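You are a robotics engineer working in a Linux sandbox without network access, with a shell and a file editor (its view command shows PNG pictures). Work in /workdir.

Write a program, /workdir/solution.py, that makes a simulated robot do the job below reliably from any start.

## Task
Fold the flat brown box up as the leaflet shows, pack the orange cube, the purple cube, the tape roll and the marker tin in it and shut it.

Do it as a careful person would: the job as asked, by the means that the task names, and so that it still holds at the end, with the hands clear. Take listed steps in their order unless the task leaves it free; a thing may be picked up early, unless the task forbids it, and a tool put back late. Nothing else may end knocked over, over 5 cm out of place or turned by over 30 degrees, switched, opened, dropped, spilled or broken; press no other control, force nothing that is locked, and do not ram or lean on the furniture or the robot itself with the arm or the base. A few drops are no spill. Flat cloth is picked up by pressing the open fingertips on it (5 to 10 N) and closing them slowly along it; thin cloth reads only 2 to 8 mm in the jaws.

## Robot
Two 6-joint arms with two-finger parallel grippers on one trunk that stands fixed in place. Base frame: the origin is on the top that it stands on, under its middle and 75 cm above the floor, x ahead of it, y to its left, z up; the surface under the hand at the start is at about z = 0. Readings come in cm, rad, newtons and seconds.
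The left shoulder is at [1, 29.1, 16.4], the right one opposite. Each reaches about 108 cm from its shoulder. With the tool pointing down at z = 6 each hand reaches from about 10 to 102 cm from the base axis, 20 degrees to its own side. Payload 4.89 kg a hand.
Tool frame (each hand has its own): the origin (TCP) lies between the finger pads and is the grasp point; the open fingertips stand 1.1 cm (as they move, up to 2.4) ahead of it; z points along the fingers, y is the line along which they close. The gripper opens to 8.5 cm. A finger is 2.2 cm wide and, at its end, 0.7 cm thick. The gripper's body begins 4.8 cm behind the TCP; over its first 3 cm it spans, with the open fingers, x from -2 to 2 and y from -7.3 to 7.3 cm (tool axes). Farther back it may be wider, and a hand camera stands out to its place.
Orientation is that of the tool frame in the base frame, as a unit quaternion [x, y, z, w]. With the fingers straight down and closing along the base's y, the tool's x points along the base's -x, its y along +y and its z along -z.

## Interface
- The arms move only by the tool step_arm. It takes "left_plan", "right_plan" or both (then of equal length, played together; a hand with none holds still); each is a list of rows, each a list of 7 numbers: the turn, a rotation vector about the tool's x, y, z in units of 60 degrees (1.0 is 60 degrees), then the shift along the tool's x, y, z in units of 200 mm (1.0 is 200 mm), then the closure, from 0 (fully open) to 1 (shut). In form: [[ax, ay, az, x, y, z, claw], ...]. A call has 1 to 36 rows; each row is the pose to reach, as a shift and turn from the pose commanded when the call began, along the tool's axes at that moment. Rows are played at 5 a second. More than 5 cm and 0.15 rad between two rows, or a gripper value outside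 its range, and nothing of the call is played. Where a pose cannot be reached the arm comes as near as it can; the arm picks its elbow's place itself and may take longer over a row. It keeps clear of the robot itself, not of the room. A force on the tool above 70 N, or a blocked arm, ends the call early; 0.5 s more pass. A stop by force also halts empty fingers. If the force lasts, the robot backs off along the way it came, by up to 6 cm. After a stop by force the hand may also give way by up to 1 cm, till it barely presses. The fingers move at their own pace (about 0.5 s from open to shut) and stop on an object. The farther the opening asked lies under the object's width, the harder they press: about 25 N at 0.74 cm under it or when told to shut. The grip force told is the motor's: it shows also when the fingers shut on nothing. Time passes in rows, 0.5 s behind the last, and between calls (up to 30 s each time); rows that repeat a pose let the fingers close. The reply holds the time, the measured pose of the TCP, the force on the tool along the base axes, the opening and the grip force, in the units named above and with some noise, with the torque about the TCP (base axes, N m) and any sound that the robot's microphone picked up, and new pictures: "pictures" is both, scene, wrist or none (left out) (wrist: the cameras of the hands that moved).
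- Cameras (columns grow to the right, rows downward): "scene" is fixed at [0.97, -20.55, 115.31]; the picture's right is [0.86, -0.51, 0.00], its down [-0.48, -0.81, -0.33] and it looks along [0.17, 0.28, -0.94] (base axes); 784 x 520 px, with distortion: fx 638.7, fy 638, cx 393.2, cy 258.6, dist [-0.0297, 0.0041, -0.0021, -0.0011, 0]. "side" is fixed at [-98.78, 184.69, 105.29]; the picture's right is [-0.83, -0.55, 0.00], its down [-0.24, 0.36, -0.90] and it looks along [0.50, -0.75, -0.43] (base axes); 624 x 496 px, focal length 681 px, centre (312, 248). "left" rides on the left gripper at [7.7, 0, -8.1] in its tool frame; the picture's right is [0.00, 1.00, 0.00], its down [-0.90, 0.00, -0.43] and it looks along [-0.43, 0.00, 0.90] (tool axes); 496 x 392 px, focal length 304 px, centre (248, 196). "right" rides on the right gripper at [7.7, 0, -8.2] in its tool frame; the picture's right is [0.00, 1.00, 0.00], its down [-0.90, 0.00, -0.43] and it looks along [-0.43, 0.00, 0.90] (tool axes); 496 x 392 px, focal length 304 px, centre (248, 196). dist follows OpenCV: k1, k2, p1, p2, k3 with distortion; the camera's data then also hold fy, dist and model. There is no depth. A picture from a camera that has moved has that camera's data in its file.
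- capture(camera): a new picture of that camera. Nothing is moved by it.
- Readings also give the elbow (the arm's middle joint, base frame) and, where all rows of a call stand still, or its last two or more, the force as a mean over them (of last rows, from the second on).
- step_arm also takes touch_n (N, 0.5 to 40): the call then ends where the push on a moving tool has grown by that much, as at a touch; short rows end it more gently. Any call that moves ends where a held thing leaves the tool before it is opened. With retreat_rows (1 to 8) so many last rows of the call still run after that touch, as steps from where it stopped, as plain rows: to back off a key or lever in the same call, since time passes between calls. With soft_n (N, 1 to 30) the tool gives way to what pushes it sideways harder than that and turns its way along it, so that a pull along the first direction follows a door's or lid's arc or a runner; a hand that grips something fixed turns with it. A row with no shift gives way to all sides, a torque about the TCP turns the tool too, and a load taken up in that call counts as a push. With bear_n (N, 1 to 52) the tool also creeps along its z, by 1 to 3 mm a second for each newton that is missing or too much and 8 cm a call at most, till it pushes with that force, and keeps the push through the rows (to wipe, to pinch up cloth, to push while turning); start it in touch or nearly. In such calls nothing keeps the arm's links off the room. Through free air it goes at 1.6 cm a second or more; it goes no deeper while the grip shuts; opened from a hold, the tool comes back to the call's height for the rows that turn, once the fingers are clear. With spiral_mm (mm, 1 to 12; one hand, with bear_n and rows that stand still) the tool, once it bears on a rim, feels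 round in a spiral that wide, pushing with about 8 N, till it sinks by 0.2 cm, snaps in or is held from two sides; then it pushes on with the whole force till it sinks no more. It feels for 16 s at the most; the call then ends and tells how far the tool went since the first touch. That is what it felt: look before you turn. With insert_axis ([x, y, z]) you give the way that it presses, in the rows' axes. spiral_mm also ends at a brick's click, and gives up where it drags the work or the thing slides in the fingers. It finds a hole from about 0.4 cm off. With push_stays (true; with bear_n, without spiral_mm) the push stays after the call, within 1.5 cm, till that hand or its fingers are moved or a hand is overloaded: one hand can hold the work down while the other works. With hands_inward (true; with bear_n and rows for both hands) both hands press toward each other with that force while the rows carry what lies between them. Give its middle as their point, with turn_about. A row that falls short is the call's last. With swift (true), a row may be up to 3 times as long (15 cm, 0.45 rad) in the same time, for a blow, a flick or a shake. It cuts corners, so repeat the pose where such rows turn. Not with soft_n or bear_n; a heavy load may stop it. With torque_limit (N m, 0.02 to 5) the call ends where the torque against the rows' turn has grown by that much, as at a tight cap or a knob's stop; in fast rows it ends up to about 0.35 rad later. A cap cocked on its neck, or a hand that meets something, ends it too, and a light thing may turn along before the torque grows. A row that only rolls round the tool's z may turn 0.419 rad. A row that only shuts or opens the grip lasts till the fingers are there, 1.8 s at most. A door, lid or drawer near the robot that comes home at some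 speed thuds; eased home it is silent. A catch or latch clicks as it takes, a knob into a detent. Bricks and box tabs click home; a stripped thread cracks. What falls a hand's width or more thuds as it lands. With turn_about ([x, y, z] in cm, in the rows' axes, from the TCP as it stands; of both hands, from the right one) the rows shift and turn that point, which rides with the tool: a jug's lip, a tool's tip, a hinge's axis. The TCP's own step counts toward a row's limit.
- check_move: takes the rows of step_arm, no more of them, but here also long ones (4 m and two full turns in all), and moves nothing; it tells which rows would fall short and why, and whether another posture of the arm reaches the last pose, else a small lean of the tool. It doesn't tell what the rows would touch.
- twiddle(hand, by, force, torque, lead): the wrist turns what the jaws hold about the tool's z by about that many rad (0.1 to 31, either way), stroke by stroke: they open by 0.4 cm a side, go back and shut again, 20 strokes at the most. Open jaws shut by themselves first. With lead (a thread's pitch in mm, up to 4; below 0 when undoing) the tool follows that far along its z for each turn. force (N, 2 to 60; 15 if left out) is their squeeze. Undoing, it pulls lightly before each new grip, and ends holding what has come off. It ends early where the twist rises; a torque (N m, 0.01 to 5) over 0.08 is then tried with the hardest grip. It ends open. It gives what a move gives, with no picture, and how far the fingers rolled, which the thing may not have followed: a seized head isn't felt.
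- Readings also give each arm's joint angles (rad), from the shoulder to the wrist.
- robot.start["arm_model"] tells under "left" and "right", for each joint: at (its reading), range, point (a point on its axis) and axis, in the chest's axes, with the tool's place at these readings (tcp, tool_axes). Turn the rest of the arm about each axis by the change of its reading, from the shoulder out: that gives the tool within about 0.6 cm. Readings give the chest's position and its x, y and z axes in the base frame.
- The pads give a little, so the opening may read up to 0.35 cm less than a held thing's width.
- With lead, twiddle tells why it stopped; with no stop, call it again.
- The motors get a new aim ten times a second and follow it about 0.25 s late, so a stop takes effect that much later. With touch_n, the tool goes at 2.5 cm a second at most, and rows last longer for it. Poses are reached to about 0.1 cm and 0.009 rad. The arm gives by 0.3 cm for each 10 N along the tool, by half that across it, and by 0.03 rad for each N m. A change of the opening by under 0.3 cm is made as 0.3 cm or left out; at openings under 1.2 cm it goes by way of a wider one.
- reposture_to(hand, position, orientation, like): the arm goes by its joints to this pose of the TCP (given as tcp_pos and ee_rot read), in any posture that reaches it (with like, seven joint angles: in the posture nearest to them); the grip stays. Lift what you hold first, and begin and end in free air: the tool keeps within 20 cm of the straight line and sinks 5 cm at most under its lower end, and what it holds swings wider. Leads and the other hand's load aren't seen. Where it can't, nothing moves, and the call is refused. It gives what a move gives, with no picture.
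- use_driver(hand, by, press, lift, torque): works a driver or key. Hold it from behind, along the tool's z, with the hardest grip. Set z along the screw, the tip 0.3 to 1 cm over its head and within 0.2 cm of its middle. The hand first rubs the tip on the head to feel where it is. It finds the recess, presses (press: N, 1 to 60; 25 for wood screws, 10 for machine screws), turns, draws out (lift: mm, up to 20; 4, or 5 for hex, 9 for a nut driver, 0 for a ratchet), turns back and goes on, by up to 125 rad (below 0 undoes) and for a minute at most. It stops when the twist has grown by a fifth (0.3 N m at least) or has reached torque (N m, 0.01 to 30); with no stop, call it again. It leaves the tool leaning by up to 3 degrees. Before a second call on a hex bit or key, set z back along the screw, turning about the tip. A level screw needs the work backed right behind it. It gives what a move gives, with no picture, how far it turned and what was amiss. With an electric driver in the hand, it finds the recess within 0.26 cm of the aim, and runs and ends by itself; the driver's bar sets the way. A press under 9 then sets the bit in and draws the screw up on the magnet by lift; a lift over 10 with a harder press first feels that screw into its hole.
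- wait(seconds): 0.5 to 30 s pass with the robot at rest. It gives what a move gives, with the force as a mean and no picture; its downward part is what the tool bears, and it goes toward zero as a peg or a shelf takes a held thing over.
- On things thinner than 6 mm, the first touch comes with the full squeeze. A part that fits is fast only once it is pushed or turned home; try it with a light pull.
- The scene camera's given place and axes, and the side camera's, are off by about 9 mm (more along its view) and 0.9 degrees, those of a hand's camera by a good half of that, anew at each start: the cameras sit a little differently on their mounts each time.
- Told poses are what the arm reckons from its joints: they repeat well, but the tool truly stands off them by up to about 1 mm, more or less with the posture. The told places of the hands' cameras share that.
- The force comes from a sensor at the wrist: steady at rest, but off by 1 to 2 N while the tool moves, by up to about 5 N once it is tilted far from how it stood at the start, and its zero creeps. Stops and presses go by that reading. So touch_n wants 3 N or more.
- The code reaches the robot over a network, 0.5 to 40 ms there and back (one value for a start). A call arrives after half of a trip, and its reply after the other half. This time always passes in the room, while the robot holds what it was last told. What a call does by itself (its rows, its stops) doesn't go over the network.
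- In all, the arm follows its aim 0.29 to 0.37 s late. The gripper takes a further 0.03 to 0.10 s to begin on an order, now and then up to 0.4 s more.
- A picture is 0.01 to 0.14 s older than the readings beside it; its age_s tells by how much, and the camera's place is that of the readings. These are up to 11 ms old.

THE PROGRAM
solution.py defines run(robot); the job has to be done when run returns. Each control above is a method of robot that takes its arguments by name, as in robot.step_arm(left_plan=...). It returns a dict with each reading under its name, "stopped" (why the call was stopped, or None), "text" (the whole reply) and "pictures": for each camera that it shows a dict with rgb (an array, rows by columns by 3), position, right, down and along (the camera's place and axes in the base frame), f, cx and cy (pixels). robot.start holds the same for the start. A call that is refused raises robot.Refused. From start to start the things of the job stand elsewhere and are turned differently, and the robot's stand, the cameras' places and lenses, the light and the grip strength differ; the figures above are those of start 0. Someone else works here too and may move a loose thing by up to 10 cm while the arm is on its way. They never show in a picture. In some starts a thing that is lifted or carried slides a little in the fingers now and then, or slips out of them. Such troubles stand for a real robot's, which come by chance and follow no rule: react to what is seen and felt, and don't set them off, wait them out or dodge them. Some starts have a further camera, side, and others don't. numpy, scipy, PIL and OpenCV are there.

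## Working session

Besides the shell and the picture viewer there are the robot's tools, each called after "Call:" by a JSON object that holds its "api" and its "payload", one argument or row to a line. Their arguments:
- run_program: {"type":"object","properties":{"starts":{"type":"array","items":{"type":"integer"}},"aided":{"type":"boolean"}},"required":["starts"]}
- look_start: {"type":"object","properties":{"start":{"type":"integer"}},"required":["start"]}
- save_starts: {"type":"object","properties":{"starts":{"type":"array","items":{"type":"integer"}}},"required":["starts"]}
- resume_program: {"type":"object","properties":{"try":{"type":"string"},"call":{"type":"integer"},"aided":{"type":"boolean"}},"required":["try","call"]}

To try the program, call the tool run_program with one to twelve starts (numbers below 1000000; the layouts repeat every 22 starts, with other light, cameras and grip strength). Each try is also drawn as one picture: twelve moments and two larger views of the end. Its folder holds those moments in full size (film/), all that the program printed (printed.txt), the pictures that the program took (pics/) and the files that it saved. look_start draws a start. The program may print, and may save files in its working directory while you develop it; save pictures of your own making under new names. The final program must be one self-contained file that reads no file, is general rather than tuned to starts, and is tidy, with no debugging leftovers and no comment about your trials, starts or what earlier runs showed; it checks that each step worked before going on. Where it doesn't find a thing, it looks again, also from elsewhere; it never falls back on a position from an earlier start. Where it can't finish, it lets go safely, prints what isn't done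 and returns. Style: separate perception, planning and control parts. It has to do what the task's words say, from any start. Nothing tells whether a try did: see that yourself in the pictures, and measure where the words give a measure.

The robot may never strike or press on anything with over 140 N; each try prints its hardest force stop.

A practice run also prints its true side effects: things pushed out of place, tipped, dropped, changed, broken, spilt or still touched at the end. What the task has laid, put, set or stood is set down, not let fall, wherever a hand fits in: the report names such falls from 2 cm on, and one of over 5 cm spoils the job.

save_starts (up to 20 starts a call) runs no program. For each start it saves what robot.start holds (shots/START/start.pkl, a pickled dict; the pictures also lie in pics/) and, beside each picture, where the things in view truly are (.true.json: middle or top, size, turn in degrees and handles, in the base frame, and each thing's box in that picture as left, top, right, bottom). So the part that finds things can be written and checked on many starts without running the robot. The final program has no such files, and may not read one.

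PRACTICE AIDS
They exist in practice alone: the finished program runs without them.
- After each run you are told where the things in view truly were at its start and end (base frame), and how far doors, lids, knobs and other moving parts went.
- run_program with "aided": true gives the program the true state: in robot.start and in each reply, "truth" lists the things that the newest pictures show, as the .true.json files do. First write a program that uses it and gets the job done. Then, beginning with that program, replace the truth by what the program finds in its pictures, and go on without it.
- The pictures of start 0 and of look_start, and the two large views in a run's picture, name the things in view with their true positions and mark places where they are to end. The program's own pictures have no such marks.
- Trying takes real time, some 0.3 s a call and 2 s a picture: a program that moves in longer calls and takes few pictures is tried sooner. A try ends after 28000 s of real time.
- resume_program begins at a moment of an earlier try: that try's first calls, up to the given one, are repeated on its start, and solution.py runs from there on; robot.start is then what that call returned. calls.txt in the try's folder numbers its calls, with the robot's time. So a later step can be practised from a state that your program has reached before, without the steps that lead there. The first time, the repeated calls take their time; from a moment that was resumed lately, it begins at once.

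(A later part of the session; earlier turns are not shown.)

Call:
{"api": "run_program", "payload": {
  "starts": [110,128,111,113,114,116,117,118,121,124,130,131]
}}

```text
start 110: the program ran to its end; ended at 1177 s after 479 calls; force stops 0; side effects: none; picture: runs/113_start110/film.png
truly, at the start (base frame, cm): flat brown box middle [12.2, 22.0, 0.2], turned 17.0 degrees; orange cube middle [32.3, -18.1, 2.1], turned -85.0 degrees; flat brown box inside top [12.2, 22.1, 0.3], turned 17.0 degrees; purple cube middle [32.0, -27.5, 2.1], turned -97.0 degrees; tape roll middle [21.8, -17.8, 1.4], turned -92.0 degrees; marker tin middle [21.5, -27.2, 1.9], turned -92.0 degrees; test lamp switch middle [46.7, -41.1, 3.0], turned to 7.0 degrees (shut -7.0, open 7.0); violet test lamp middle [48.6, -38.6, 4.2], turned 142.0 degrees; tracker power switch middle [49.5, -55.0, 5.1], turned to -7.0 degrees (shut -7.0, open 7.0); log key middle [49.5, -60.0, 4.8], slid to -0.0 (shut 0.0, open 0.5); calibration key middle [49.5, -65.0, 4.8], slid to -0.0 (shut 0.0, open 0.5); flat box leaflet middle [50.2, 22.2, 13.3], turned -89.0 degrees; mailer box lid middle [79.0, 5.3, 7.5], turned to -0.0 degrees (shut 0.0, open 125.0); goods tray middle [26.6, -22.6, 0.7], turned -92.0 degrees; blue marker box middle [71.5, -47.0, 3.4], turned -102.0 degrees; large mailer box middle [82.2, 5.2, 4.1], turned -91.0 degrees
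truly, at the end (base frame, cm): flat brown box middle [23.9, 20.3, 0.2], turned 149.0 degrees; orange cube middle [29.0, 21.5, 2.0], turned -165.0 degrees; flat brown box inside top [23.9, 20.2, 0.3], turned 149.0 degrees; tape roll middle [18.8, 19.0, 1.3], turned 29.0 degrees; marker tin middle [22.4, 25.3, 1.8], turned -47.0 degrees; flat brown box wall top middle [28.8, 28.6, 5.1], turned to 91.2 degrees (shut 90.0, open 0.0); flat brown box left front ear middle [34.4, 25.3, 2.7], turned to 89.6 degrees (shut 90.0, open 0.0); flat brown box front wall middle [29.0, 28.9, 2.7], turned to 89.4 degrees (shut 90.0, open 0.0); flat brown box inner wall middle [28.7, 28.3, 2.7], turned to 88.0 degrees (shut 90.0, open 0.0); flat brown box lid flap middle [28.2, 27.5, 2.4], turned to 103.3 degrees (shut 90.0, open 0.0); flat box leaflet middle [50.2, 22.2, 13.3], turned -89.0 degrees; flat brown box left side middle [32.0, 15.5, 2.7], turned to 89.6 degrees (shut 90.0, open 0.0); flat brown box left lid wing middle [31.6, 15.6, 2.8], turned to 87.9 degrees (shut 90.0, open 0.0); flat brown box lid middle [23.7, 19.9, 4.8], turned to 91.8 degrees (shut 90.0, open 0.0); flat brown box right lid wing middle [16.1, 24.8, 2.8], turned to 88.9 degrees (shut 90.0, open 0.0); flat brown box right side middle [15.8, 25.2, 2.7], turned to 89.5 degrees (shut 90.0, open 0.0)
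truly, parts that move: test lamp switch turns from -7 (shut) to 7 (open) degrees: 7 at the start, 7 to 7 on the way, 7 at the end; tracker power switch turns from -7 (shut) to 7 (open) degrees: -7 at the start, -7 to -7 on the way, -7 at the end; log key slides from 0 (shut) to 5 (open) mm: -0 at the start, -0 to -0 on the way, -0 at the end; calibration key slides from 0 (shut) to 5 (open) mm: -0 at the start, -0 to -0 on the way, -0 at the end; mailer box lid turns from 0 (shut) to 125 (open) degrees: -0 at the start, -0 to -0 on the way, -0 at the end; flat brown box right side turns from 90 (shut) to 0 (open) degrees: 0 at the start, 0 to 144 on the way, 89.5 at the end; flat brown box right front ear turns from 90 (shut) to 0 (open) degrees: -0 at the start, -21.8 to 144.8 on the way, 89.6 at the end; flat brown box right back ear turns from 90 (shut) to 0 (open) degrees: 0 at the start, -21.8 to 149.7 on the way, 85.8 at the end
The box is folded, packed and shut.

start 128: the program ran to its end; ended at 1240 s after 472 calls; force stops 0; side effects: none; picture: runs/113_start128/film.png
truly, at the start (base frame, cm): flat brown box middle [13.0, 19.7, 0.2], turned 17.0 degrees; orange cube middle [19.8, -25.9, 2.1], turned 129.0 degrees; flat brown box inside top [13.0, 19.8, 0.3], turned 17.0 degrees; purple cube middle [14.9, -17.9, 2.1], turned 117.0 degrees; tape roll middle [28.7, -20.3, 1.4], turned 122.0 degrees; marker tin middle [23.8, -12.4, 1.9], turned 122.0 degrees; test lamp switch middle [46.7, -41.1, 3.0], turned to 7.0 degrees (shut -7.0, open 7.0); tracker power switch middle [49.5, -55.0, 5.1], turned to -7.0 degrees (shut -7.0, open 7.0); violet test lamp middle [48.6, -38.6, 4.2], turned 142.0 degrees; log key middle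 [49.5, -60.0, 4.8], slid to -0.0 (shut 0.0, open 0.5); calibration key middle [49.5, -65.0, 4.8], slid to -0.0 (shut 0.0, open 0.5); mailer box lid middle [79.0, 5.3, 7.5], turned to -0.0 degrees (shut 0.0, open 125.0); flat box leaflet middle [52.9, 21.6, 13.3], turned -94.0 degrees; record key middle [49.5, -70.0, 4.8], slid to -0.0 (shut 0.0, open 0.5); blue marker box middle [71.5, -47.0, 3.4], turned -102.0 degrees; large mailer box middle [82.2, 5.2, 4.1], turned -91.0 degrees
truly, at the end (base frame, cm): flat brown box middle [25.9, 22.0, 0.2], turned 155.0 degrees; orange cube middle [30.6, 23.7, 2.0], turned 20.0 degrees; flat brown box inside top [25.8, 21.9, 0.3], turned 155.0 degrees; purple cube middle [20.8, 20.2, 2.0], turned 50.0 degrees; tape roll middle [27.8, 17.0, 1.3], turned 79.0 degrees; marker tin middle [24.0, 27.1, 1.8], turned -40.0 degrees; flat brown box wall top middle [30.0, 30.7, 5.2], turned to 88.6 degrees (shut 90.0, open 0.0); flat brown box left front ear middle [35.9, 27.9, 2.7], turned to 89.6 degrees (shut 90.0, open 0.0); flat brown box front wall middle [30.2, 31.0, 2.7], turned to 89.4 degrees (shut 90.0, open 0.0); flat brown box inner wall middle [29.9, 30.3, 2.7], turned to 90.6 degrees (shut 90.0, open 0.0); flat brown box lid flap middle [29.5, 29.6, 2.4], turned to 103.3 degrees (shut 90.0, open 0.0); flat brown box right front ear middle [24.2, 33.5, 2.7], turned to 89.6 degrees (shut 90.0, open 0.0); flat brown box left side middle [34.4, 18.0, 2.7], turned to 89.5 degrees (shut 90.0, open 0.0); flat brown box left lid wing middle [34.0, 18.0, 2.8], turned to 87.9 degrees (shut 90.0, open 0.0); flat brown box lid middle [25.7, 21.6, 4.8], turned to 91.8 degrees (shut 90.0, open 0.0); flat box leaflet middle [52.9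, 21.6, 13.3], turned -94.0 degrees
truly, parts that move: test lamp switch turns from -7 (shut) to 7 (open) degrees: 7 at the start, 7 to 7 on the way, 7 at the end; tracker power switch turns from -7 (shut) to 7 (open) degrees: -7 at the start, -7 to -7 on the way, -7 at the end; log key slides from 0 (shut) to 5 (open) mm: -0 at the start, -0 to -0 on the way, -0 at the end; calibration key slides from 0 (shut) to 5 (open) mm: -0 at the start, -0 to -0 on the way, -0 at the end; mailer box lid turns from 0 (shut) to 125 (open) degrees: -0 at the start, -0 to -0 on the way, -0 at the end; record key slides from 0 (shut) to 5 (open) mm: -0 at the start, -0 to -0 on the way, -0 at the end; flat brown box right side turns from 90 (shut) to 0 (open) degrees: 0 at the start, 0 to 143.5 on the way, 89.1 at the end; flat brown box right back ear turns from 90 (shut) to 0 (open) degrees: 0 at the start, -20.3 to 144.7 on the way, 85.5 at the end
The box is folded, packed and shut.

start 111: the program ran to its end; ended at 1167 s after 462 calls; force stops 0; side effects: none; picture: runs/113_start111/film.png
truly, at the start (base frame, cm): flat brown box middle [15.1, 22.5, 0.2], turned 17.0 degrees; orange cube middle [14.8, -15.2, 2.1], turned 10.0 degrees; flat brown box inside top [15.0, 22.6, 0.3], turned 17.0 degrees; purple cube middle [24.2, -14.8, 2.1], turned -2.0 degrees; tape roll middle [15.2, -25.7, 1.4], turned 3.0 degrees; marker tin middle [24.6, -25.2, 1.9], turned 3.0 degrees; flat box leaflet middle [44.9, 27.0, 13.3], turned -84.0 degrees; violet test lamp middle [48.6, -38.6, 4.2], turned 142.0 degrees; test lamp switch middle [46.7, -41.1, 3.0], turned to 7.0 degrees (shut -7.0, open 7.0); tracker power switch middle [49.5, -55.0, 5.1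], turned to -7.0 degrees (shut -7.0, open 7.0); blue marker box middle [71.5, -47.0, 3.4], turned -102.0 degrees; mailer box lid middle [79.0, 5.3, 7.5], turned to -0.0 degrees (shut 0.0, open 125.0); flat brown box right front ear middle [30.2, 14.1, 0.2], turned to -0.0 degrees (shut 90.0, open 0.0); large mailer box middle [82.2, 5.2, 4.1], turned -91.0 degrees; flat brown box right side middle [26.5, 26.0, 0.2], turned to 0.0 degrees (shut 90.0, open 0.0); goods tray middle [19.7, -20.5, 0.7], turned 3.0 degrees
truly, at the end (base frame, cm): flat brown box middle [18.9, 10.0, 0.2], turned 180.0 degrees; orange cube middle [22.5, 13.6, 2.0], turned -135.0 degrees; flat brown box inside top [18.9, 9.8, 0.3], turned 180.0 degrees; purple cube middle [14.9, 13.8, 2.0], turned -136.0 degrees; tape roll middle [22.7, 6.4, 1.3], turned -75.0 degrees; marker tin middle [15.4, 6.8, 1.8], turned 76.0 degrees; flat brown box left front ear middle [25.5, 19.6, 2.7], turned to 89.6 degrees (shut 90.0, open 0.0); flat brown box wall top middle [19.0, 19.6, 5.2], turned to 87.5 degrees (shut 90.0, open 0.0); flat brown box front wall middle [19.0, 19.9, 2.7], turned to 89.4 degrees (shut 90.0, open 0.0); flat brown box inner wall middle [19.0, 19.2, 2.7], turned to 91.6 degrees (shut 90.0, open 0.0); flat brown box lid flap middle [19.0, 18.4, 2.4], turned to 103.3 degrees (shut 90.0, open 0.0); flat brown box left side middle [28.3, 10.0, 2.7], turned to 89.6 degrees (shut 90.0, open 0.0); flat brown box left lid wing middle [28.0, 9.8, 2.8], turned to 87.9 degrees (shut 90.0, open 0.0); flat brown box lid middle [18.9, 9.5, 4.8], turned to 91.8 degrees (shut 90.0, open 0.0); flat box leaflet middle [44.9, 27.0, 13.3], turned -84.0 degrees; flat brown box right lid wing middle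 [9.9, 9.8, 2.8], turned to 88.8 degrees (shut 90.0, open 0.0)
truly, parts that move: test lamp switch turns from -7 (shut) to 7 (open) degrees: 7 at the start, 7 to 7 on the way, 7 at the end; tracker power switch turns from -7 (shut) to 7 (open) degrees: -7 at the start, -7 to -7 on the way, -7 at the end; mailer box lid turns from 0 (shut) to 125 (open) degrees: -0 at the start, -0 to -0 on the way, -0 at the end; flat brown box right front ear turns from 90 (shut) to 0 (open) degrees: -0 at the start, -16.9 to 147.3 on the way, 89.6 at the end; flat brown box right side turns from 90 (shut) to 0 (open) degrees: 0 at the start, 0 to 142.2 on the way, 89.1 at the end; flat brown box right back ear turns from 90 (shut) to 0 (open) degrees: 0 at the start, -16.9 to 145.5 on the way, 85.3 at the end; flat brown box right lid wing turns from 90 (shut) to 0 (open) degrees: 0 at the start, 0 to 148.9 on the way, 88.8 at the end; table scale tare button slides from 0 (shut) to 2 (open) mm: -0 at the start, -0 to -0 on the way, -0 at the end
The box is folded, packed and shut.

start 113: the program ran to its end; ended at 1231 s after 454 calls; force stops 0; side effects: none; picture: runs/113_start113/film.png
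truly, at the start (base frame, cm): flat brown box middle [7.5, -21.3, 0.2], turned 28.0 degrees; orange cube middle [9.4, -75.4, 2.1], turned -179.0 degrees; flat brown box inside top [7.4, -21.1, 0.3], turned 28.0 degrees; purple cube middle [0.1, -74.4, 2.1], turned 169.0 degrees; tape roll middle [10.6, -65.0, 1.4], turned 174.0 degrees; marker tin middle [1.2, -63.9, 1.9], turned 174.0 degrees; flat box leaflet middle [40.3, -17.3, 13.3], turned -96.0 degrees; violet test lamp middle [43.6, -83.6, 4.2], turned 142.0 degrees; small white box middle [48.1, 10.1, 3.4], turned -90.0 degrees; test lamp switch middle [41.7, -86.1, 3.0], turned to 7.0 degrees (shut -7.0, open 7.0); mailer box lid middle [74.0, -39.7, 7.5], turned to -0.0 degrees (shut 0.0, open 125.0); flat brown box right side middle [18.0, -15.6, 0.2], turned to 0.0 degrees (shut 90.0, open 0.0); flat brown box right back ear middle [12.1, -4.7, 0.2], turned to 0.0 degrees (shut 90.0, open 0.0); flat brown box right front ear middle [23.9, -26.6, 0.2], turned to -0.0 degrees (shut 90.0, open 0.0); blue marker box middle [66.5, -92.0, 3.4], turned -102.0 degrees; tracker power switch middle [44.5, -100.0, 5.1], turned to -7.0 degrees (shut -7.0, open 7.0)
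truly, at the end (base frame, cm): flat brown box middle [22.0, 15.3, 0.2], turned 159.0 degrees; orange cube middle [26.7, 17.2, 2.0], turned -156.0 degrees; flat brown box inside top [21.9, 15.1, 0.3], turned 159.0 degrees; purple cube middle [19.7, 20.1, 2.0], turned 24.0 degrees; tape roll middle [17.2, 13.2, 1.3], turned -124.0 degrees; marker tin middle [24.2, 10.6, 1.8], turned 84.0 degrees; flat brown box wall top middle [25.4, 24.2, 5.2], turned to 87.6 degrees (shut 90.0, open 0.0); flat brown box front wall middle [25.5, 24.6, 2.7], turned to 89.4 degrees (shut 90.0, open 0.0); flat brown box inner wall middle [25.2, 23.9, 2.7], turned to 91.5 degrees (shut 90.0, open 0.0); flat brown box lid flap middle [24.9, 23.1, 2.4], turned to 103.3 degrees (shut 90.0, open 0.0); flat brown box left side middle [30.8, 11.9, 2.7], turned to 89.5 degrees (shut 90.0, open 0.0); flat brown box left lid wing middle [30.3, 11.9, 2.8], turned to 87.9 degrees (shut 90.0, open 0.0); flat brown box lid middle [21.8, 14.8, 4.8], turned to 91.8 degrees (shut 90.0, open 0.0); table scale tare button middle [19.4, 37.0, 1.9], slid to -0.0 (shut 0.0, open 0.2); table scale middle [28.0, 42.5, 0.9], turned -90.0 degrees; flat brown box right lid wing middle [13.5, 18.3, 2.8], turned to 89.0 degrees (shut 90.0, open 0.0)
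truly, parts that move: test lamp switch turns from -7 (shut) to 7 (open) degrees: 7 at the start, 7 to 7 on the way, 7 at the end; mailer box lid turns from 0 (shut) to 125 (open) degrees: -0 at the start, -0 to -0 on the way, -0 at the end; flat brown box right side turns from 90 (shut) to 0 (open) degrees: 0 at the start, 0 to 143.8 on the way, 89.1 at the end; flat brown box right back ear turns from 90 (shut) to 0 (open) degrees: 0 at the start, -21.1 to 144.2 on the way, 85.4 at the end; flat brown box right front ear turns from 90 (shut) to 0 (open) degrees: -0 at the start, -21.2 to 147.7 on the way, 89.6 at the end; tracker power switch turns from -7 (shut) to 7 (open) degrees: -7 at the start, -7 to -7 on the way, -7 at the end; table scale tare button slides from 0 (shut) to 2 (open) mm: -0 at the start, -0 to -0 on the way, -0 at the end; flat brown box inner wall turns from 90 (shut) to 0 (open) degrees: 0 at the start, -6 to 122.3 on the way, 91.5 at the end
The box is folded, packed and shut.

start 114: the program ran to its end; ended at 1246 s after 486 calls; force stops 0; side effects: none; picture: runs/113_start114/film.png
truly, at the start (base frame, cm): flat brown box middle [14.8, 20.1, 0.2], turned 6.0 degrees; orange cube middle [22.8, -24.4, 2.1], turned 152.0 degrees; flat brown box inside top [14.8, 20.3, 0.3], turned 6.0 degrees; purple cube middle [15.1, -19.0, 2.1], turned 140.0 degrees; tape roll middle [28.8, -15.8, 1.4], turned 145.0 degrees; marker tin middle [21.1, -10.4, 1.9], turned 145.0 degrees; flat box leaflet middle [45.1, 23.4, 13.3], turned -87.0 degrees; violet test lamp middle [48.6, -38.6, 4.2], turned 142.0 degrees; test lamp switch middle [46.7, -41.1, 3.0], turned to 7.0 degrees (shut -7.0, open 7.0); mailer box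 lid middle [79.0, 5.3, 7.5], turned to -0.0 degrees (shut 0.0, open 125.0); large mailer box middle [82.2, 5.2, 4.1], turned -91.0 degrees; flat brown box right front ear middle [27.9, 8.9, 0.2], turned to -0.0 degrees (shut 90.0, open 0.0); flat brown box right side middle [26.7, 21.4, 0.2], turned to 0.0 degrees (shut 90.0, open 0.0); blue marker box middle [71.5, -47.0, 3.4], turned -102.0 degrees; goods tray middle [22.1, -17.2, 0.7], turned 145.0 degrees; flat brown box right back ear middle [25.4, 33.7, 0.2], turned to 0.0 degrees (shut 90.0, open 0.0)
truly, at the end (base frame, cm): flat brown box middle [16.2, 19.0, 0.2], turned -124.0 degrees; orange cube middle [17.3, 14.1, 2.0], turned 72.0 degrees; flat brown box inside top [16.4, 18.9, 0.3], turned -124.0 degrees; purple cube middle [11.2, 18.2, 2.0], turned 101.0 degrees; tape roll middle [15.0, 24.2, 1.3], turned 45.0 degrees; marker tin middle [21.5, 20.1, 1.8], turned -124.0 degrees; flat brown box right front ear middle [4.6, 19.0, 2.7], turned to 89.6 degrees (shut 90.0, open 0.0); flat brown box wall top middle [8.2, 24.4, 5.2], turned to 88.6 degrees (shut 90.0, open 0.0); flat brown box front wall middle [8.0, 24.6, 2.7], turned to 89.4 degrees (shut 90.0, open 0.0); flat brown box inner wall middle [8.6, 24.2, 2.7], turned to 90.5 degrees (shut 90.0, open 0.0); flat brown box left front ear middle [11.9, 29.8, 2.7], turned to 89.6 degrees (shut 90.0, open 0.0); flat brown box right side middle [11.0, 11.2, 2.7], turned to 89.5 degrees (shut 90.0, open 0.0); flat brown box right lid wing middle [11.3, 11.4, 2.8], turned to 87.9 degrees (shut 90.0, open 0.0); flat brown box lid middle [16.6, 18.8, 4.8], turned to 91.8 degrees (shut 90.0, open 0.0); flat brown box left lid wing middle [21.4, 26.4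, 2.8], turned to 87.9 degrees (shut 90.0, open 0.0); flat brown box left side middle [21.5, 26.8, 2.7], turned to 89.5 degrees (shut 90.0, open 0.0)
truly, parts that move: test lamp switch turns from -7 (shut) to 7 (open) degrees: 7 at the start, 7 to 7 on the way, 7 at the end; mailer box lid turns from 0 (shut) to 125 (open) degrees: -0 at the start, -0 to -0 on the way, -0 at the end; flat brown box right front ear turns from 90 (shut) to 0 (open) degrees: -0 at the start, -18.7 to 145.6 on the way, 89.6 at the end; flat brown box right side turns from 90 (shut) to 0 (open) degrees: 0 at the start, 0 to 142.9 on the way, 89.5 at the end; flat brown box right back ear turns from 90 (shut) to 0 (open) degrees: 0 at the start, -18.7 to 147.3 on the way, 90 at the end; flat brown box right lid wing turns from 90 (shut) to 0 (open) degrees: 0 at the start, 0 to 128.9 on the way, 87.9 at the end; flat brown box lid turns from 90 (shut) to 0 (open) degrees: 0 at the start, -3.9 to 117.2 on the way, 91.8 at the end; flat brown box lid flap turns from 90 (shut) to 0 (open) degrees: 0 at the start, 0 to 172 on the way, 103.3 at the end
The box is folded, packed and shut.

start 116: the program ran to its end; ended at 1033 s after 420 calls; force stops 0; side effects: none; picture: runs/113_start116/film.png
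truly, at the start (base frame, cm): flat brown box middle [15.5, 23.1, 0.2], turned 14.0 degrees; orange cube middle [20.5, -7.6, 2.1], turned -13.0 degrees; flat brown box inside top [15.4, 23.2, 0.3], turned 14.0 degrees; purple cube middle [29.3, -10.9, 2.1], turned -25.0 degrees; tape roll middle [16.9, -17.5, 1.4], turned -20.0 degrees; marker tin middle [25.7, -20.7, 1.9], turned -20.0 degrees; flat box leaflet middle [56.1, 19.0, 13.3], turned -90.0 degrees; violet test lamp middle [48.6, -38.6, 4.2], turned 142.0 degrees; test lamp switch middle [46.7, -41.1, 3.0], turned to 7.0 degrees (shut -7.0, open 7.0); mailer box lid middle [79.0, 5.3, 7.5], turned to -0.0 degrees (shut 0.0, open 125.0); tracker power switch middle [49.5, -55.0, 5.1], turned to -7.0 degrees (shut -7.0, open 7.0); large mailer box middle [82.2, 5.2, 4.1], turned -91.0 degrees; small white box middle [53.1, 55.1, 3.4], turned -90.0 degrees; flat brown box right front ear middle [30.1, 13.9, 0.2], turned to -0.0 degrees (shut 90.0, open 0.0); log key middle [49.5, -60.0, 4.8], slid to -0.0 (shut 0.0, open 0.5); blue marker box middle [71.5, -47.0, 3.4], turned -102.0 degrees
truly, at the end (base frame, cm): flat brown box middle [31.2, 19.0, 0.2], turned -166.0 degrees; orange cube middle [36.5, 20.9, 2.0], turned 80.0 degrees; flat brown box inside top [31.3, 18.8, 0.3], turned -166.0 degrees; purple cube middle [26.6, 21.9, 2.0], turned 74.0 degrees; tape roll middle [28.5, 14.5, 1.3], turned 91.0 degrees; marker tin middle [25.7, -20.7, 1.9], turned -20.0 degrees; flat brown box lid flap middle [36.0, 0.4, 21.1], turned to 104.1 degrees (shut 90.0, open 0.0); flat brown box right lid wing middle [26.5, 1.5, 13.3], turned to 89.0 degrees (shut 90.0, open 0.0); flat brown box lid middle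 [35.6, 2.1, 12.2], turned to 22.6 degrees (shut 90.0, open 0.0); flat brown box left lid wing middle [44.3, 6.0, 13.3], turned to 75.0 degrees (shut 90.0, open 0.0); flat brown box wall top middle [28.8, 28.3, 5.2], turned to 90.7 degrees (shut 90.0, open 0.0); flat brown box right side middle [22.1, 16.6, 2.7], turned to 89.2 degrees (shut 90.0, open 0.0); flat brown box right back ear middle [27.2, 7.8, 2.7], turned to 85.7 degrees (shut 90.0, open 0.0); flat brown box back wall middle [34.2, 7.6, 1.9], turned to 43.3 degrees (shut 90.0, open 0.0); flat brown box left back ear middle [40.1, 11.1, 2.7], turned to 85.7 degrees (shut 90.0, open 0.0); flat brown box inner wall middle [28.9, 27.9, 2.7], turned to 88.4 degrees (shut 90.0, open 0.0)
truly, parts that move: test lamp switch turns from -7 (shut) to 7 (open) degrees: 7 at the start, 7 to 7 on the way, 7 at the end; mailer box lid turns from 0 (shut) to 125 (open) degrees: -0 at the start, -0 to -0 on the way, -0 at the end; tracker power switch turns from -7 (shut) to 7 (open) degrees: -7 at the start, -7 to -7 on the way, -7 at the end; flat brown box right front ear turns from 90 (shut) to 0 (open) degrees: -0 at the start, -20.1 to 145.6 on the way, 89.6 at the end; log key slides from 0 (shut) to 5 (open) mm: -0 at the start, -0 to -0 on the way, -0 at the end; flat brown box right side turns from 90 (shut) to 0 (open) degrees: 0 at the start, 0 to 143.4 on the way, 89.2 at the end; flat brown box right back ear turns from 90 (shut) to 0 (open) degrees: 0 at the start, -20 to 146.7 on the way, 85.7 at the end; flat brown box right lid wing turns from 90 (shut) to 0 (open) degrees: 0 at the start, 0 to 148.8 on the way, 89 at the end
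Stopped, because not in the box: marker tin. Not done: pack the goods; shut the box

start 117: the program ran to its end; ended at 1413 s after 503 calls; force stops 0; side effects: cube orange on the floor; cube purple on the floor; picture: runs/113_start117/film.png
truly, at the start (base frame, cm): flat brown box middle [8.7, -21.5, 0.2], turned -16.0 degrees; orange cube middle [5.0, -70.9, 2.1], turned 72.0 degrees; flat brown box inside top [8.7, -21.3, 0.3], turned -16.0 degrees; purple cube middle [9.0, -62.4, 2.1], turned 60.0 degrees; tape roll middle [14.5, -75.4, 1.4], turned 65.0 degrees; marker tin middle [18.5, -66.9, 1.9], turned 65.0 degrees; flat box leaflet middle [44.6, -21.9, 13.3], turned -71.0 degrees; flat brown box right lid wing middle [26.1, -0.9, 0.2], turned to 0.0 degrees (shut 90.0, open 0.0); small white box middle [48.1, 10.1, 3.4], turned -90.0 degrees; flat brown box right back ear middle [23.6, -13.0, 0.2], turned to 0.0 degrees (shut 90.0, open 0.0); violet test lamp middle [43.6, -83.6, 4.2], turned 142.0 degrees; test lamp switch middle [41.7, -86.1, 3.0], turned to 7.0 degrees (shut -7.0, open 7.0); flat brown box lid middle [15.6, 1.9, 0.2], turned to 0.0 degrees (shut 90.0, open 0.0); flat brown box back wall middle [12.2, -9.5, 0.2], turned to -0.0 degrees (shut 90.0, open 0.0); flat brown box right side middle [20.1, -24.8, 0.2], turned to 0.0 degrees (shut 90.0, open 0.0); flat brown box lid flap middle [18.8, 12.9, 0.2], turned to 0.0 degrees (shut 90.0, open 0.0)
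truly, at the end (base frame, cm): flat brown box middle [-48.9, -38.9, -66.4], turned -82.0 degrees; orange cube middle [-74.9, -39.7, -73.3], turned -90.0 degrees; purple cube middle [-83.0, 1.3, -73.3], turned -126.0 degrees; tape roll middle [4.0, -15.3, 1.0], turned -159.0 degrees; marker tin middle [18.5, -66.9, 1.9], turned 65.0 degrees; red marker box middle [56.5, 44.0, 3.4], turned -76.0 degrees; table scale middle [28.0, 42.5, 0.9], turned -90.0 degrees; small white box middle [48.1, 10.1, 3.4], turned -90.0 degrees
truly, parts that move: flat brown box right lid wing turns from 90 (shut) to 0 (open) degrees: 0 at the start, -0.1 to 120.7 on the way, 66.4 at the end; flat brown box right back ear turns from 90 (shut) to 0 (open) degrees: 0 at the start, -22.9 to 148.6 on the way, 87.6 at the end; test lamp switch turns from -7 (shut) to 7 (open) degrees: 7 at the start, 7 to 7 on the way, 7 at the end; flat brown box lid turns from 90 (shut) to 0 (open) degrees: 0 at the start, -1.4 to 115.7 on the way, 43.9 at the end; flat brown box back wall turns from 90 (shut) to 0 (open) degrees: -0 at the start, -0.8 to 68.5 on the way, 60.2 at the end; flat brown box right side turns from 90 (shut) to 0 (open) degrees: 0 at the start, 0 to 144.4 on the way, 89.6 at the end; flat brown box lid flap turns from 90 (shut) to 0 (open) degrees: 0 at the start, -1 to 172 on the way, 104.1 at the end; mailer box lid turns from 0 (shut) to 125 (open) degrees: -0 at the start, -0 to -0 on the way, -0 at the end
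Stopped, because not in the box: marker tin. Not done: pack the goods; shut the box

start 118: the program ran to its end; ended at 1195 s after 466 calls; force stops 0; side effects: none; picture: runs/113_start118/film.png
truly, at the start (base frame, cm): flat brown box middle [10.9, 21.5, 0.2], turned -23.0 degrees; orange cube middle [1.5, -16.3, 2.1], turned 23.0 degrees; flat brown box inside top [11.0, 21.6, 0.3], turned -23.0 degrees; purple cube middle [10.6, -13.7, 2.1], turned 11.0 degrees; tape roll middle [4.4, -26.4, 1.4], turned 16.0 degrees; marker tin middle [13.5, -23.8, 1.9], turned 16.0 degrees; tracker power switch middle [44.5, -55.0, 5.1], turned to -7.0 degrees (shut -7.0, open 7.0); flat box leaflet middle [47.3, 18.7, 13.3], turned -84.0 degrees; test lamp switch middle [41.7, -41.1, 3.0], turned to 7.0 degrees (shut -7.0, open 7.0); violet test lamp middle [43.6, -38.6, 4.2], turned 142.0 degrees; log key middle [44.5, -60.0, 4.8], slid to -0.0 (shut 0.0, open 0.5); blue marker box middle [66.5, -47.0, 3.4], turned -102.0 degrees; calibration key middle [44.5, -65.0, 4.8], slid to -0.0 (shut 0.0, open 0.5); mailer box lid middle [74.0, 5.3, 7.5], turned to -0.0 degrees (shut 0.0, open 125.0); record key middle [44.5, -70.0, 4.8], slid to -0.0 (shut 0.0, open 0.5); large mailer box middle [77.2, 5.2, 4.1], turned -91.0 degrees
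truly, at the end (base frame, cm): flat brown box middle [22.9, 14.3, 0.2], turned 163.0 degrees; orange cube middle [27.3, 16.7, 2.0], turned -167.0 degrees; flat brown box inside top [22.8, 14.1, 0.3], turned 163.0 degrees; purple cube middle [20.1, 18.9, 2.0], turned -152.0 degrees; tape roll middle [25.5, 9.5, 1.3], turned 163.0 degrees; marker tin middle [18.1, 11.8, 1.8], turned 178.0 degrees; flat brown box left front ear middle [31.8, 21.6, 2.7], turned to 89.6 degrees (shut 90.0, open 0.0); flat brown box wall top middle [25.6, 23.5, 5.2], turned to 83.7 degrees (shut 90.0, open 0.0); flat brown box front wall middle [25.7, 23.8, 2.7], turned to 89.5 degrees (shut 90.0, open 0.0); flat brown box inner wall middle [25.5, 23.1, 2.8], turned to 95.5 degrees (shut 90.0, open 0.0); flat brown box lid flap middle [25.3, 22.3, 2.4], turned to 103.3 degrees (shut 90.0, open 0.0); flat box leaflet middle [47.3, 18.7, 13.3], turned -84.0 degrees; flat brown box right front ear middle [19.4, 25.3, 2.7], turned to 89.6 degrees (shut 90.0, open 0.0); flat brown box left side middle [31.9, 11.6, 2.7], turned to 89.5 degrees (shut 90.0, open 0.0); flat brown box left lid wing middle [31.4, 11.5, 2.8], turned to 87.9 degrees (shut 90.0, open 0.0); flat brown box lid middle [22.7, 13.8, 4.8], turned to 91.8 degrees (shut 90.0, open 0.0)
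truly, parts that move: tracker power switch turns from -7 (shut) to 7 (open) degrees: -7 at the start, -7 to -7 on the way, -7 at the end; test lamp switch turns from -7 (shut) to 7 (open) degrees: 7 at the start, 7 to 7 on the way, 7 at the end; log key slides from 0 (shut) to 5 (open) mm: -0 at the start, -0 to -0 on the way, -0 at the end; calibration key slides from 0 (shut) to 5 (open) mm: -0 at the start, -0 to -0 on the way, -0 at the end; mailer box lid turns from 0 (shut) to 125 (open) degrees: -0 at the start, -0 to -0 on the way, -0 at the end; record key slides from 0 (shut) to 5 (open) mm: -0 at the start, -0 to -0 on the way, -0 at the end; flat brown box right back ear turns from 90 (shut) to 0 (open) degrees: 0 at the start, -25.1 to 144.3 on the way, 84.7 at the end; flat brown box right side turns from 90 (shut) to 0 (open) degrees: 0 at the start, 0 to 145.3 on the way, 89 at the end
The box is folded, packed and shut.

start 121: the program ran to its end; ended at 1136 s after 460 calls; force stops 1, the hardest at 70 N; side effects: none; picture: runs/113_start121/film.png
truly, at the start (base frame, cm): flat brown box middle [9.6, -22.1, 0.2], turned 10.0 degrees; orange cube middle [13.2, -61.8, 2.1], turned -40.0 degrees; flat brown box inside top [9.6, -22.0, 0.3], turned 10.0 degrees; purple cube middle [19.5, -68.7, 2.1], turned -52.0 degrees; tape roll middle [5.4, -68.9, 1.4], turned -47.0 degrees; marker tin middle [11.8, -75.8, 1.9], turned -47.0 degrees; flat box leaflet middle [49.2, -23.0, 13.3], turned -90.0 degrees; small white box middle [48.1, 10.1, 3.4], turned -90.0 degrees; mailer box lid middle [74.0, -39.7, 7.5], turned to -0.0 degrees (shut 0.0, open 125.0); violet test lamp middle [43.6, -83.6, 4.2], turned 142.0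 degrees; flat brown box right back ear middle [19.1, -7.8, 0.2], turned to 0.0 degrees (shut 90.0, open 0.0); test lamp switch middle [41.7, -86.1, 3.0], turned to 7.0 degrees (shut -7.0, open 7.0); flat brown box right side middle [21.3, -20.0, 0.2], turned to 0.0 degrees (shut 90.0, open 0.0); flat brown box right lid wing middle [15.9, 4.1, 0.2], turned to 0.0 degrees (shut 90.0, open 0.0); large mailer box middle [77.2, -39.8, 4.1], turned -91.0 degrees; blue marker box middle [66.5, -92.0, 3.4], turned -102.0 degrees
truly, at the end (base frame, cm): flat brown box middle [25.7, -16.1, 0.2], turned 5.0 degrees; flat brown box inside top [25.7, -15.9, 0.3], turned 5.0 degrees; tape roll middle [29.3, -11.9, 1.3], turned -161.0 degrees; marker tin middle [21.8, -12.8, 1.8], turned 170.0 degrees; flat brown box right front ear middle [33.1, -25.1, 2.7], turned to 89.6 degrees (shut 90.0, open 0.0); flat brown box wall top middle [26.6, -25.7, 5.2], turned to 89.6 degrees (shut 90.0, open 0.0); flat brown box front wall middle [26.6, -26.0, 2.7], turned to 89.4 degrees (shut 90.0, open 0.0); flat brown box inner wall middle [26.6, -25.3, 2.7], turned to 89.6 degrees (shut 90.0, open 0.0); flat brown box lid flap middle [26.5, -24.4, 2.4], turned to 103.3 degrees (shut 90.0, open 0.0); flat brown box left front ear middle [20.1, -26.2, 2.7], turned to 89.6 degrees (shut 90.0, open 0.0); flat box leaflet middle [49.2, -23.0, 13.3], turned -90.0 degrees; flat brown box right side middle [35.1, -15.2, 2.7], turned to 89.5 degrees (shut 90.0, open 0.0); flat brown box right lid wing middle [34.7, -15.1, 2.8], turned to 87.9 degrees (shut 90.0, open 0.0); flat brown box lid middle [25.7, -15.6, 4.8], turned to 91.8 degrees (shut 90.0, open 0.0); flat brown box left lid wing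 middle [16.8, -16.7, 2.8], turned to 89.0 degrees (shut 90.0, open 0.0); flat brown box left side middle [16.3, -17.0, 2.7], turned to 89.5 degrees (shut 90.0, open 0.0)
truly, parts that move: mailer box lid turns from 0 (shut) to 125 (open) degrees: -0 at the start, -0 to -0 on the way, -0 at the end; flat brown box right back ear turns from 90 (shut) to 0 (open) degrees: 0 at the start, -24.2 to 147.2 on the way, 90 at the end; test lamp switch turns from -7 (shut) to 7 (open) degrees: 7 at the start, 7 to 7 on the way, 7 at the end; flat brown box right side turns from 90 (shut) to 0 (open) degrees: 0 at the start, 0 to 144.9 on the way, 89.5 at the end; flat brown box right lid wing turns from 90 (shut) to 0 (open) degrees: 0 at the start, 0 to 122.5 on the way, 87.9 at the end; table scale tare button slides from 0 (shut) to 2 (open) mm: -0 at the start, -0 to -0 on the way, -0 at the end; flat brown box right front ear turns from 90 (shut) to 0 (open) degrees: -0 at the start, -24.2 to 145.8 on the way, 89.6 at the end; flat brown box inner wall turns from 90 (shut) to 0 (open) degrees: 0 at the start, -1.5 to 122.9 on the way, 89.6 at the end
The box is folded, packed and shut.

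start 124: the program ran to its end; ended at 1128 s after 443 calls; force stops 0; side effects: none; picture: runs/113_start124/film.png
truly, at the start (base frame, cm): flat brown box middle [19.0, 16.0, 0.2], turned 18.0 degrees; orange cube middle [25.2, -19.3, 2.1], turned -87.0 degrees; flat brown box inside top [19.0, 16.2, 0.3], turned 18.0 degrees; purple cube middle [24.5, -28.7, 2.1], turned -99.0 degrees; tape roll middle [14.8, -18.5, 1.4], turned -94.0 degrees; marker tin middle [14.1, -27.9, 1.9], turned -94.0 degrees; flat box leaflet middle [49.1, 17.1, 13.3], turned -76.0 degrees; mailer box lid middle [79.0, 5.3, 7.5], turned to -0.0 degrees (shut 0.0, open 125.0); tracker power switch middle [49.5, -55.0, 5.1], turned to -7.0 degrees (shut -7.0, open 7.0); test lamp switch middle [46.7, -41.1, 3.0], turned to 7.0 degrees (shut -7.0, open 7.0); violet test lamp middle [48.6, -38.6, 4.2], turned 142.0 degrees; large mailer box middle [82.2, 5.2, 4.1], turned -91.0 degrees; blue marker box middle [71.5, -47.0, 3.4], turned -102.0 degrees; log key middle [49.5, -60.0, 4.8], slid to -0.0 (shut 0.0, open 0.5); calibration key middle [49.5, -65.0, 4.8], slid to -0.0 (shut 0.0, open 0.5); flat brown box right front ear middle [34.2, 7.8, 0.2], turned to -0.0 degrees (shut 90.0, open 0.0)
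truly, at the end (base frame, cm): flat brown box middle [20.9, 11.5, 0.2], turned 179.0 degrees; orange cube middle [24.7, 7.7, 2.0], turned -136.0 degrees; flat brown box inside top [20.9, 11.4, 0.3], turned 179.0 degrees; purple cube middle [24.6, 15.0, 2.0], turned -136.0 degrees; tape roll middle [17.0, 7.8, 1.3], turned -119.0 degrees; marker tin middle [17.0, 15.1, 1.8], turned -14.0 degrees; flat brown box left front ear middle [27.5, 21.0, 2.7], turned to 89.6 degrees (shut 90.0, open 0.0); flat brown box wall top middle [21.0, 21.1, 5.2], turned to 89.8 degrees (shut 90.0, open 0.0); flat brown box front wall middle [21.0, 21.5, 2.7], turned to 89.4 degrees (shut 90.0, open 0.0); flat brown box inner wall middle [21.0, 20.7, 2.7], turned to 89.4 degrees (shut 90.0, open 0.0); flat brown box lid flap middle [21.0, 19.9, 2.4], turned to 103.3 degrees (shut 90.0, open 0.0); flat brown box right front ear middle [14.5, 21.2, 2.7], turned to 89.6 degrees (shut 90.0, open 0.0); flat brown box left side middle [30.3, 11.4, 2.7], turned to 89.5 degrees (shut 90.0, open 0.0); flat brown box left lid wing middle [29.9, 11.2, 2.8], turned to 87.9 degrees (shut 90.0, open 0.0); flat brown box lid middle [20.8, 11.1, 4.8], turned to 91.8 degrees (shut 90.0, open 0.0); flat brown box right lid wing middle [11.9, 11.4, 2.8], turned to 88.9 degrees (shut 90.0, open 0.0)
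truly, parts that move: mailer box lid turns from 0 (shut) to 125 (open) degrees: -0 at the start, -0 to -0 on the way, -0 at the end; tracker power switch turns from -7 (shut) to 7 (open) degrees: -7 at the start, -7 to -7 on the way, -7 at the end; test lamp switch turns from -7 (shut) to 7 (open) degrees: 7 at the start, 7 to 7 on the way, 7 at the end; log key slides from 0 (shut) to 5 (open) mm: -0 at the start, -0 to -0 on the way, -0 at the end; calibration key slides from 0 (shut) to 5 (open) mm: -0 at the start, -0 to -0 on the way, -0 at the end; flat brown box right front ear turns from 90 (shut) to 0 (open) degrees: -0 at the start, -21.8 to 144.7 on the way, 89.6 at the end; record key slides from 0 (shut) to 5 (open) mm: -0 at the start, -0 to -0 on the way, -0 at the end; flat brown box right side turns from 90 (shut) to 0 (open) degrees: 0 at the start, 0 to 144 on the way, 89.6 at the end
The box is folded, packed and shut.

start 130: the program ran to its end; ended at 1206 s after 512 calls; force stops 0; side effects: none; picture: runs/113_start130/film.png
truly, at the start (base frame, cm): flat brown box middle [9.6, -21.9, 0.2], turned -11.0 degrees; orange cube middle [11.1, -65.2, 2.1], turned -94.0 degrees; flat brown box inside top [9.6, -21.7, 0.3], turned -11.0 degrees; purple cube middle [9.4, -74.5, 2.1], turned -106.0 degrees; tape roll middle [0.8, -63.3, 1.4], turned -101.0 degrees; marker tin middle [-0.9, -72.5, 1.9], turned -101.0 degrees; test lamp switch middle [41.7, -86.1, 3.0], turned to 7.0 degrees (shut -7.0, open 7.0); violet test lamp middle [43.6, -83.6, 4.2], turned 142.0 degrees; flat box leaflet middle [48.9, -23.6, 13.3], turned -95.0 degrees; small white box middle [48.1, 10.1, 3.4], turned -90.0 degrees; flat brown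 box right lid wing middle [25.1, 0.2, 0.2], turned to 0.0 degrees (shut 90.0, open 0.0); flat brown box right back ear middle [23.6, -12.0, 0.2], turned to 0.0 degrees (shut 90.0, open 0.0); tracker power switch middle [44.5, -100.0, 5.1], turned to -7.0 degrees (shut -7.0, open 7.0); log key middle [44.5, -105.0, 4.8], slid to -0.0 (shut 0.0, open 0.5); flat brown box right side middle [21.3, -24.2, 0.2], turned to 0.0 degrees (shut 90.0, open 0.0); flat brown box lid middle [14.3, 2.0, 0.2], turned to 0.0 degrees (shut 90.0, open 0.0)
truly, at the end (base frame, cm): flat brown box middle [23.9, -14.2, 0.2], turned 11.0 degrees; orange cube middle [21.2, -18.3, 2.0], turned 56.0 degrees; flat brown box inside top [23.8, -14.1, 0.3], turned 11.0 degrees; purple cube middle [28.4, -17.0, 2.0], turned -124.0 degrees; tape roll middle [19.8, -11.3, 1.3], turned -65.0 degrees; marker tin middle [27.1, -9.9, 1.8], turned 51.0 degrees; flat brown box right front ear middle [32.1, -22.4, 2.7], turned to 89.6 degrees (shut 90.0, open 0.0); flat brown box wall top middle [25.7, -23.6, 5.2], turned to 90.6 degrees (shut 90.0, open 0.0); flat brown box front wall middle [25.8, -24.0, 2.7], turned to 89.4 degrees (shut 90.0, open 0.0); flat brown box inner wall middle [25.6, -23.3, 2.7], turned to 88.6 degrees (shut 90.0, open 0.0); flat brown box lid flap middle [25.5, -22.4, 2.4], turned to 103.3 degrees (shut 90.0, open 0.0); flat box leaflet middle [48.9, -23.6, 13.3], turned -95.0 degrees; flat brown box left front ear middle [19.3, -24.9, 2.7], turned to 89.6 degrees (shut 90.0, open 0.0); flat brown box right side middle [33.1, -12.4, 2.7], turned to 89.9 degrees (shut 90.0, open 0.0); flat brown box right lid wing middle [32.7, -12.3, 2.8], turned to 87.9 degrees (shut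 90.0, open 0.0); flat brown box lid middle [23.8, -13.8, 4.8], turned to 91.9 degrees (shut 90.0, open 0.0)
truly, parts that move: test lamp switch turns from -7 (shut) to 7 (open) degrees: 7 at the start, 7 to 7 on the way, 7 at the end; flat brown box right lid wing turns from 90 (shut) to 0 (open) degrees: 0 at the start, 0 to 121.8 on the way, 87.9 at the end; flat brown box right back ear turns from 90 (shut) to 0 (open) degrees: 0 at the start, -21.7 to 151.8 on the way, 90 at the end; tracker power switch turns from -7 (shut) to 7 (open) degrees: -7 at the start, -7 to -7 on the way, -7 at the end; log key slides from 0 (shut) to 5 (open) mm: -0 at the start, -0 to -0 on the way, -0 at the end; flat brown box right side turns from 90 (shut) to 0 (open) degrees: 0 at the start, 0 to 144 on the way, 89.9 at the end; flat brown box lid turns from 90 (shut) to 0 (open) degrees: 0 at the start, -0.1 to 112.8 on the way, 91.9 at the end; calibration key slides from 0 (shut) to 5 (open) mm: -0 at the start, -0 to -0 on the way, -0 at the end
The box is folded, packed and shut.

start 131: the program ran to its end; ended at 1261 s after 473 calls; force stops 0; side effects: none; picture: runs/113_start131/film.png
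truly, at the start (base frame, cm): flat brown box middle [7.9, -20.7, 0.2], turned -19.0 degrees; orange cube middle [14.8, -75.0, 2.1], turned 176.0 degrees; flat brown box inside top [8.0, -20.6, 0.3], turned -19.0 degrees; purple cube middle [5.5, -73.2, 2.1], turned 164.0 degrees; tape roll middle [16.8, -64.7, 1.4], turned 169.0 degrees; marker tin middle [7.5, -62.9, 1.9], turned 169.0 degrees; flat box leaflet middle [39.8, -16.9, 13.3], turned -94.0 degrees; test lamp switch middle [41.7, -86.1, 3.0], turned to 7.0 degrees (shut -7.0, open 7.0); violet test lamp middle [43.6, -83.6, 4.2], turned 142.0 degrees; small white box middle [48.1, 10.1, 3.4], turned -90.0 degrees; flat brown box right lid wing middle [26.4, -1.1, 0.2], turned to 0.0 degrees (shut 90.0, open 0.0); tracker power switch middle [44.5, -100.0, 5.1], turned to -7.0 degrees (shut -7.0, open 7.0); goods tray middle [11.2, -68.7, 0.7], turned 169.0 degrees; flat brown box right back ear middle [23.3, -13.0, 0.2], turned to 0.0 degrees (shut 90.0, open 0.0); log key middle [44.5, -105.0, 4.8], slid to -0.0 (shut 0.0, open 0.5); flat brown box lid middle [16.0, 2.2, 0.2], turned to 0.0 degrees (shut 90.0, open 0.0)
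truly, at the end (base frame, cm): flat brown box middle [22.0, 17.3, 0.2], turned 154.0 degrees; orange cube middle [26.9, 18.8, 2.0], turned 20.0 degrees; flat brown box inside top [22.0, 17.2, 0.3], turned 154.0 degrees; purple cube middle [20.0, 22.2, 2.0], turned 19.0 degrees; tape roll middle [16.8, 15.3, 1.3], turned -110.0 degrees; marker tin middle [24.0, 12.3, 1.8], turned -117.0 degrees; flat brown box left front ear middle [32.1, 23.1, 2.7], turned to 89.6 degrees (shut 90.0, open 0.0); flat brown box wall top middle [26.2, 26.0, 5.2], turned to 86.7 degrees (shut 90.0, open 0.0); flat brown box front wall middle [26.4, 26.3, 2.7], turned to 89.4 degrees (shut 90.0, open 0.0); flat brown box inner wall middle [26.0, 25.6, 2.7], turned to 92.5 degrees (shut 90.0, open 0.0); flat brown box lid flap middle [25.7, 24.8, 2.4], turned to 103.3 degrees (shut 90.0, open 0.0); flat brown box left side middle [30.5, 13.2, 2.7], turned to 89.5 degrees (shut 90.0, open 0.0); flat brown box left lid wing middle [30.1, 13.2, 2.8], turned to 87.9 degrees (shut 90.0, open 0.0); flat brown box lid middle [21.8, 16.9, 4.8], turned to 91.9 degrees (shut 90.0, open 0.0); table scale middle [28.0, 42.5, 0.9], turned -90.0 degrees; table scale tare button middle [19.4, 37.0, 1.9], slid to -0.0 (shut 0.0, open 0.2)
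truly, parts that move: test lamp switch turns from -7 (shut) to 7 (open) degrees: 7 at the start, 7 to 7 on the way, 7 at the end; flat brown box right lid wing turns from 90 (shut) to 0 (open) degrees: 0 at the start, 0 to 148.9 on the way, 89 at the end; tracker power switch turns from -7 (shut) to 7 (open) degrees: -7 at the start, -7 to -7 on the way, -7 at the end; flat brown box right back ear turns from 90 (shut) to 0 (open) degrees: 0 at the start, -19.3 to 142.7 on the way, 86.1 at the end; log key slides from 0 (shut) to 5 (open) mm: -0 at the start, -0 to -0 on the way, -0 at the end; flat brown box lid turns from 90 (shut) to 0 (open) degrees: 0 at the start, -8.4 to 116.7 on the way, 91.9 at the end; calibration key slides from 0 (shut) to 5 (open) mm: -0 at the start, -0 to -0 on the way, -0 at the end; table scale tare button slides from 0 (shut) to 2 (open) mm: -0 at the start, -0 to -0 on the way, -0 at the end
The box is folded, packed and shut.
```

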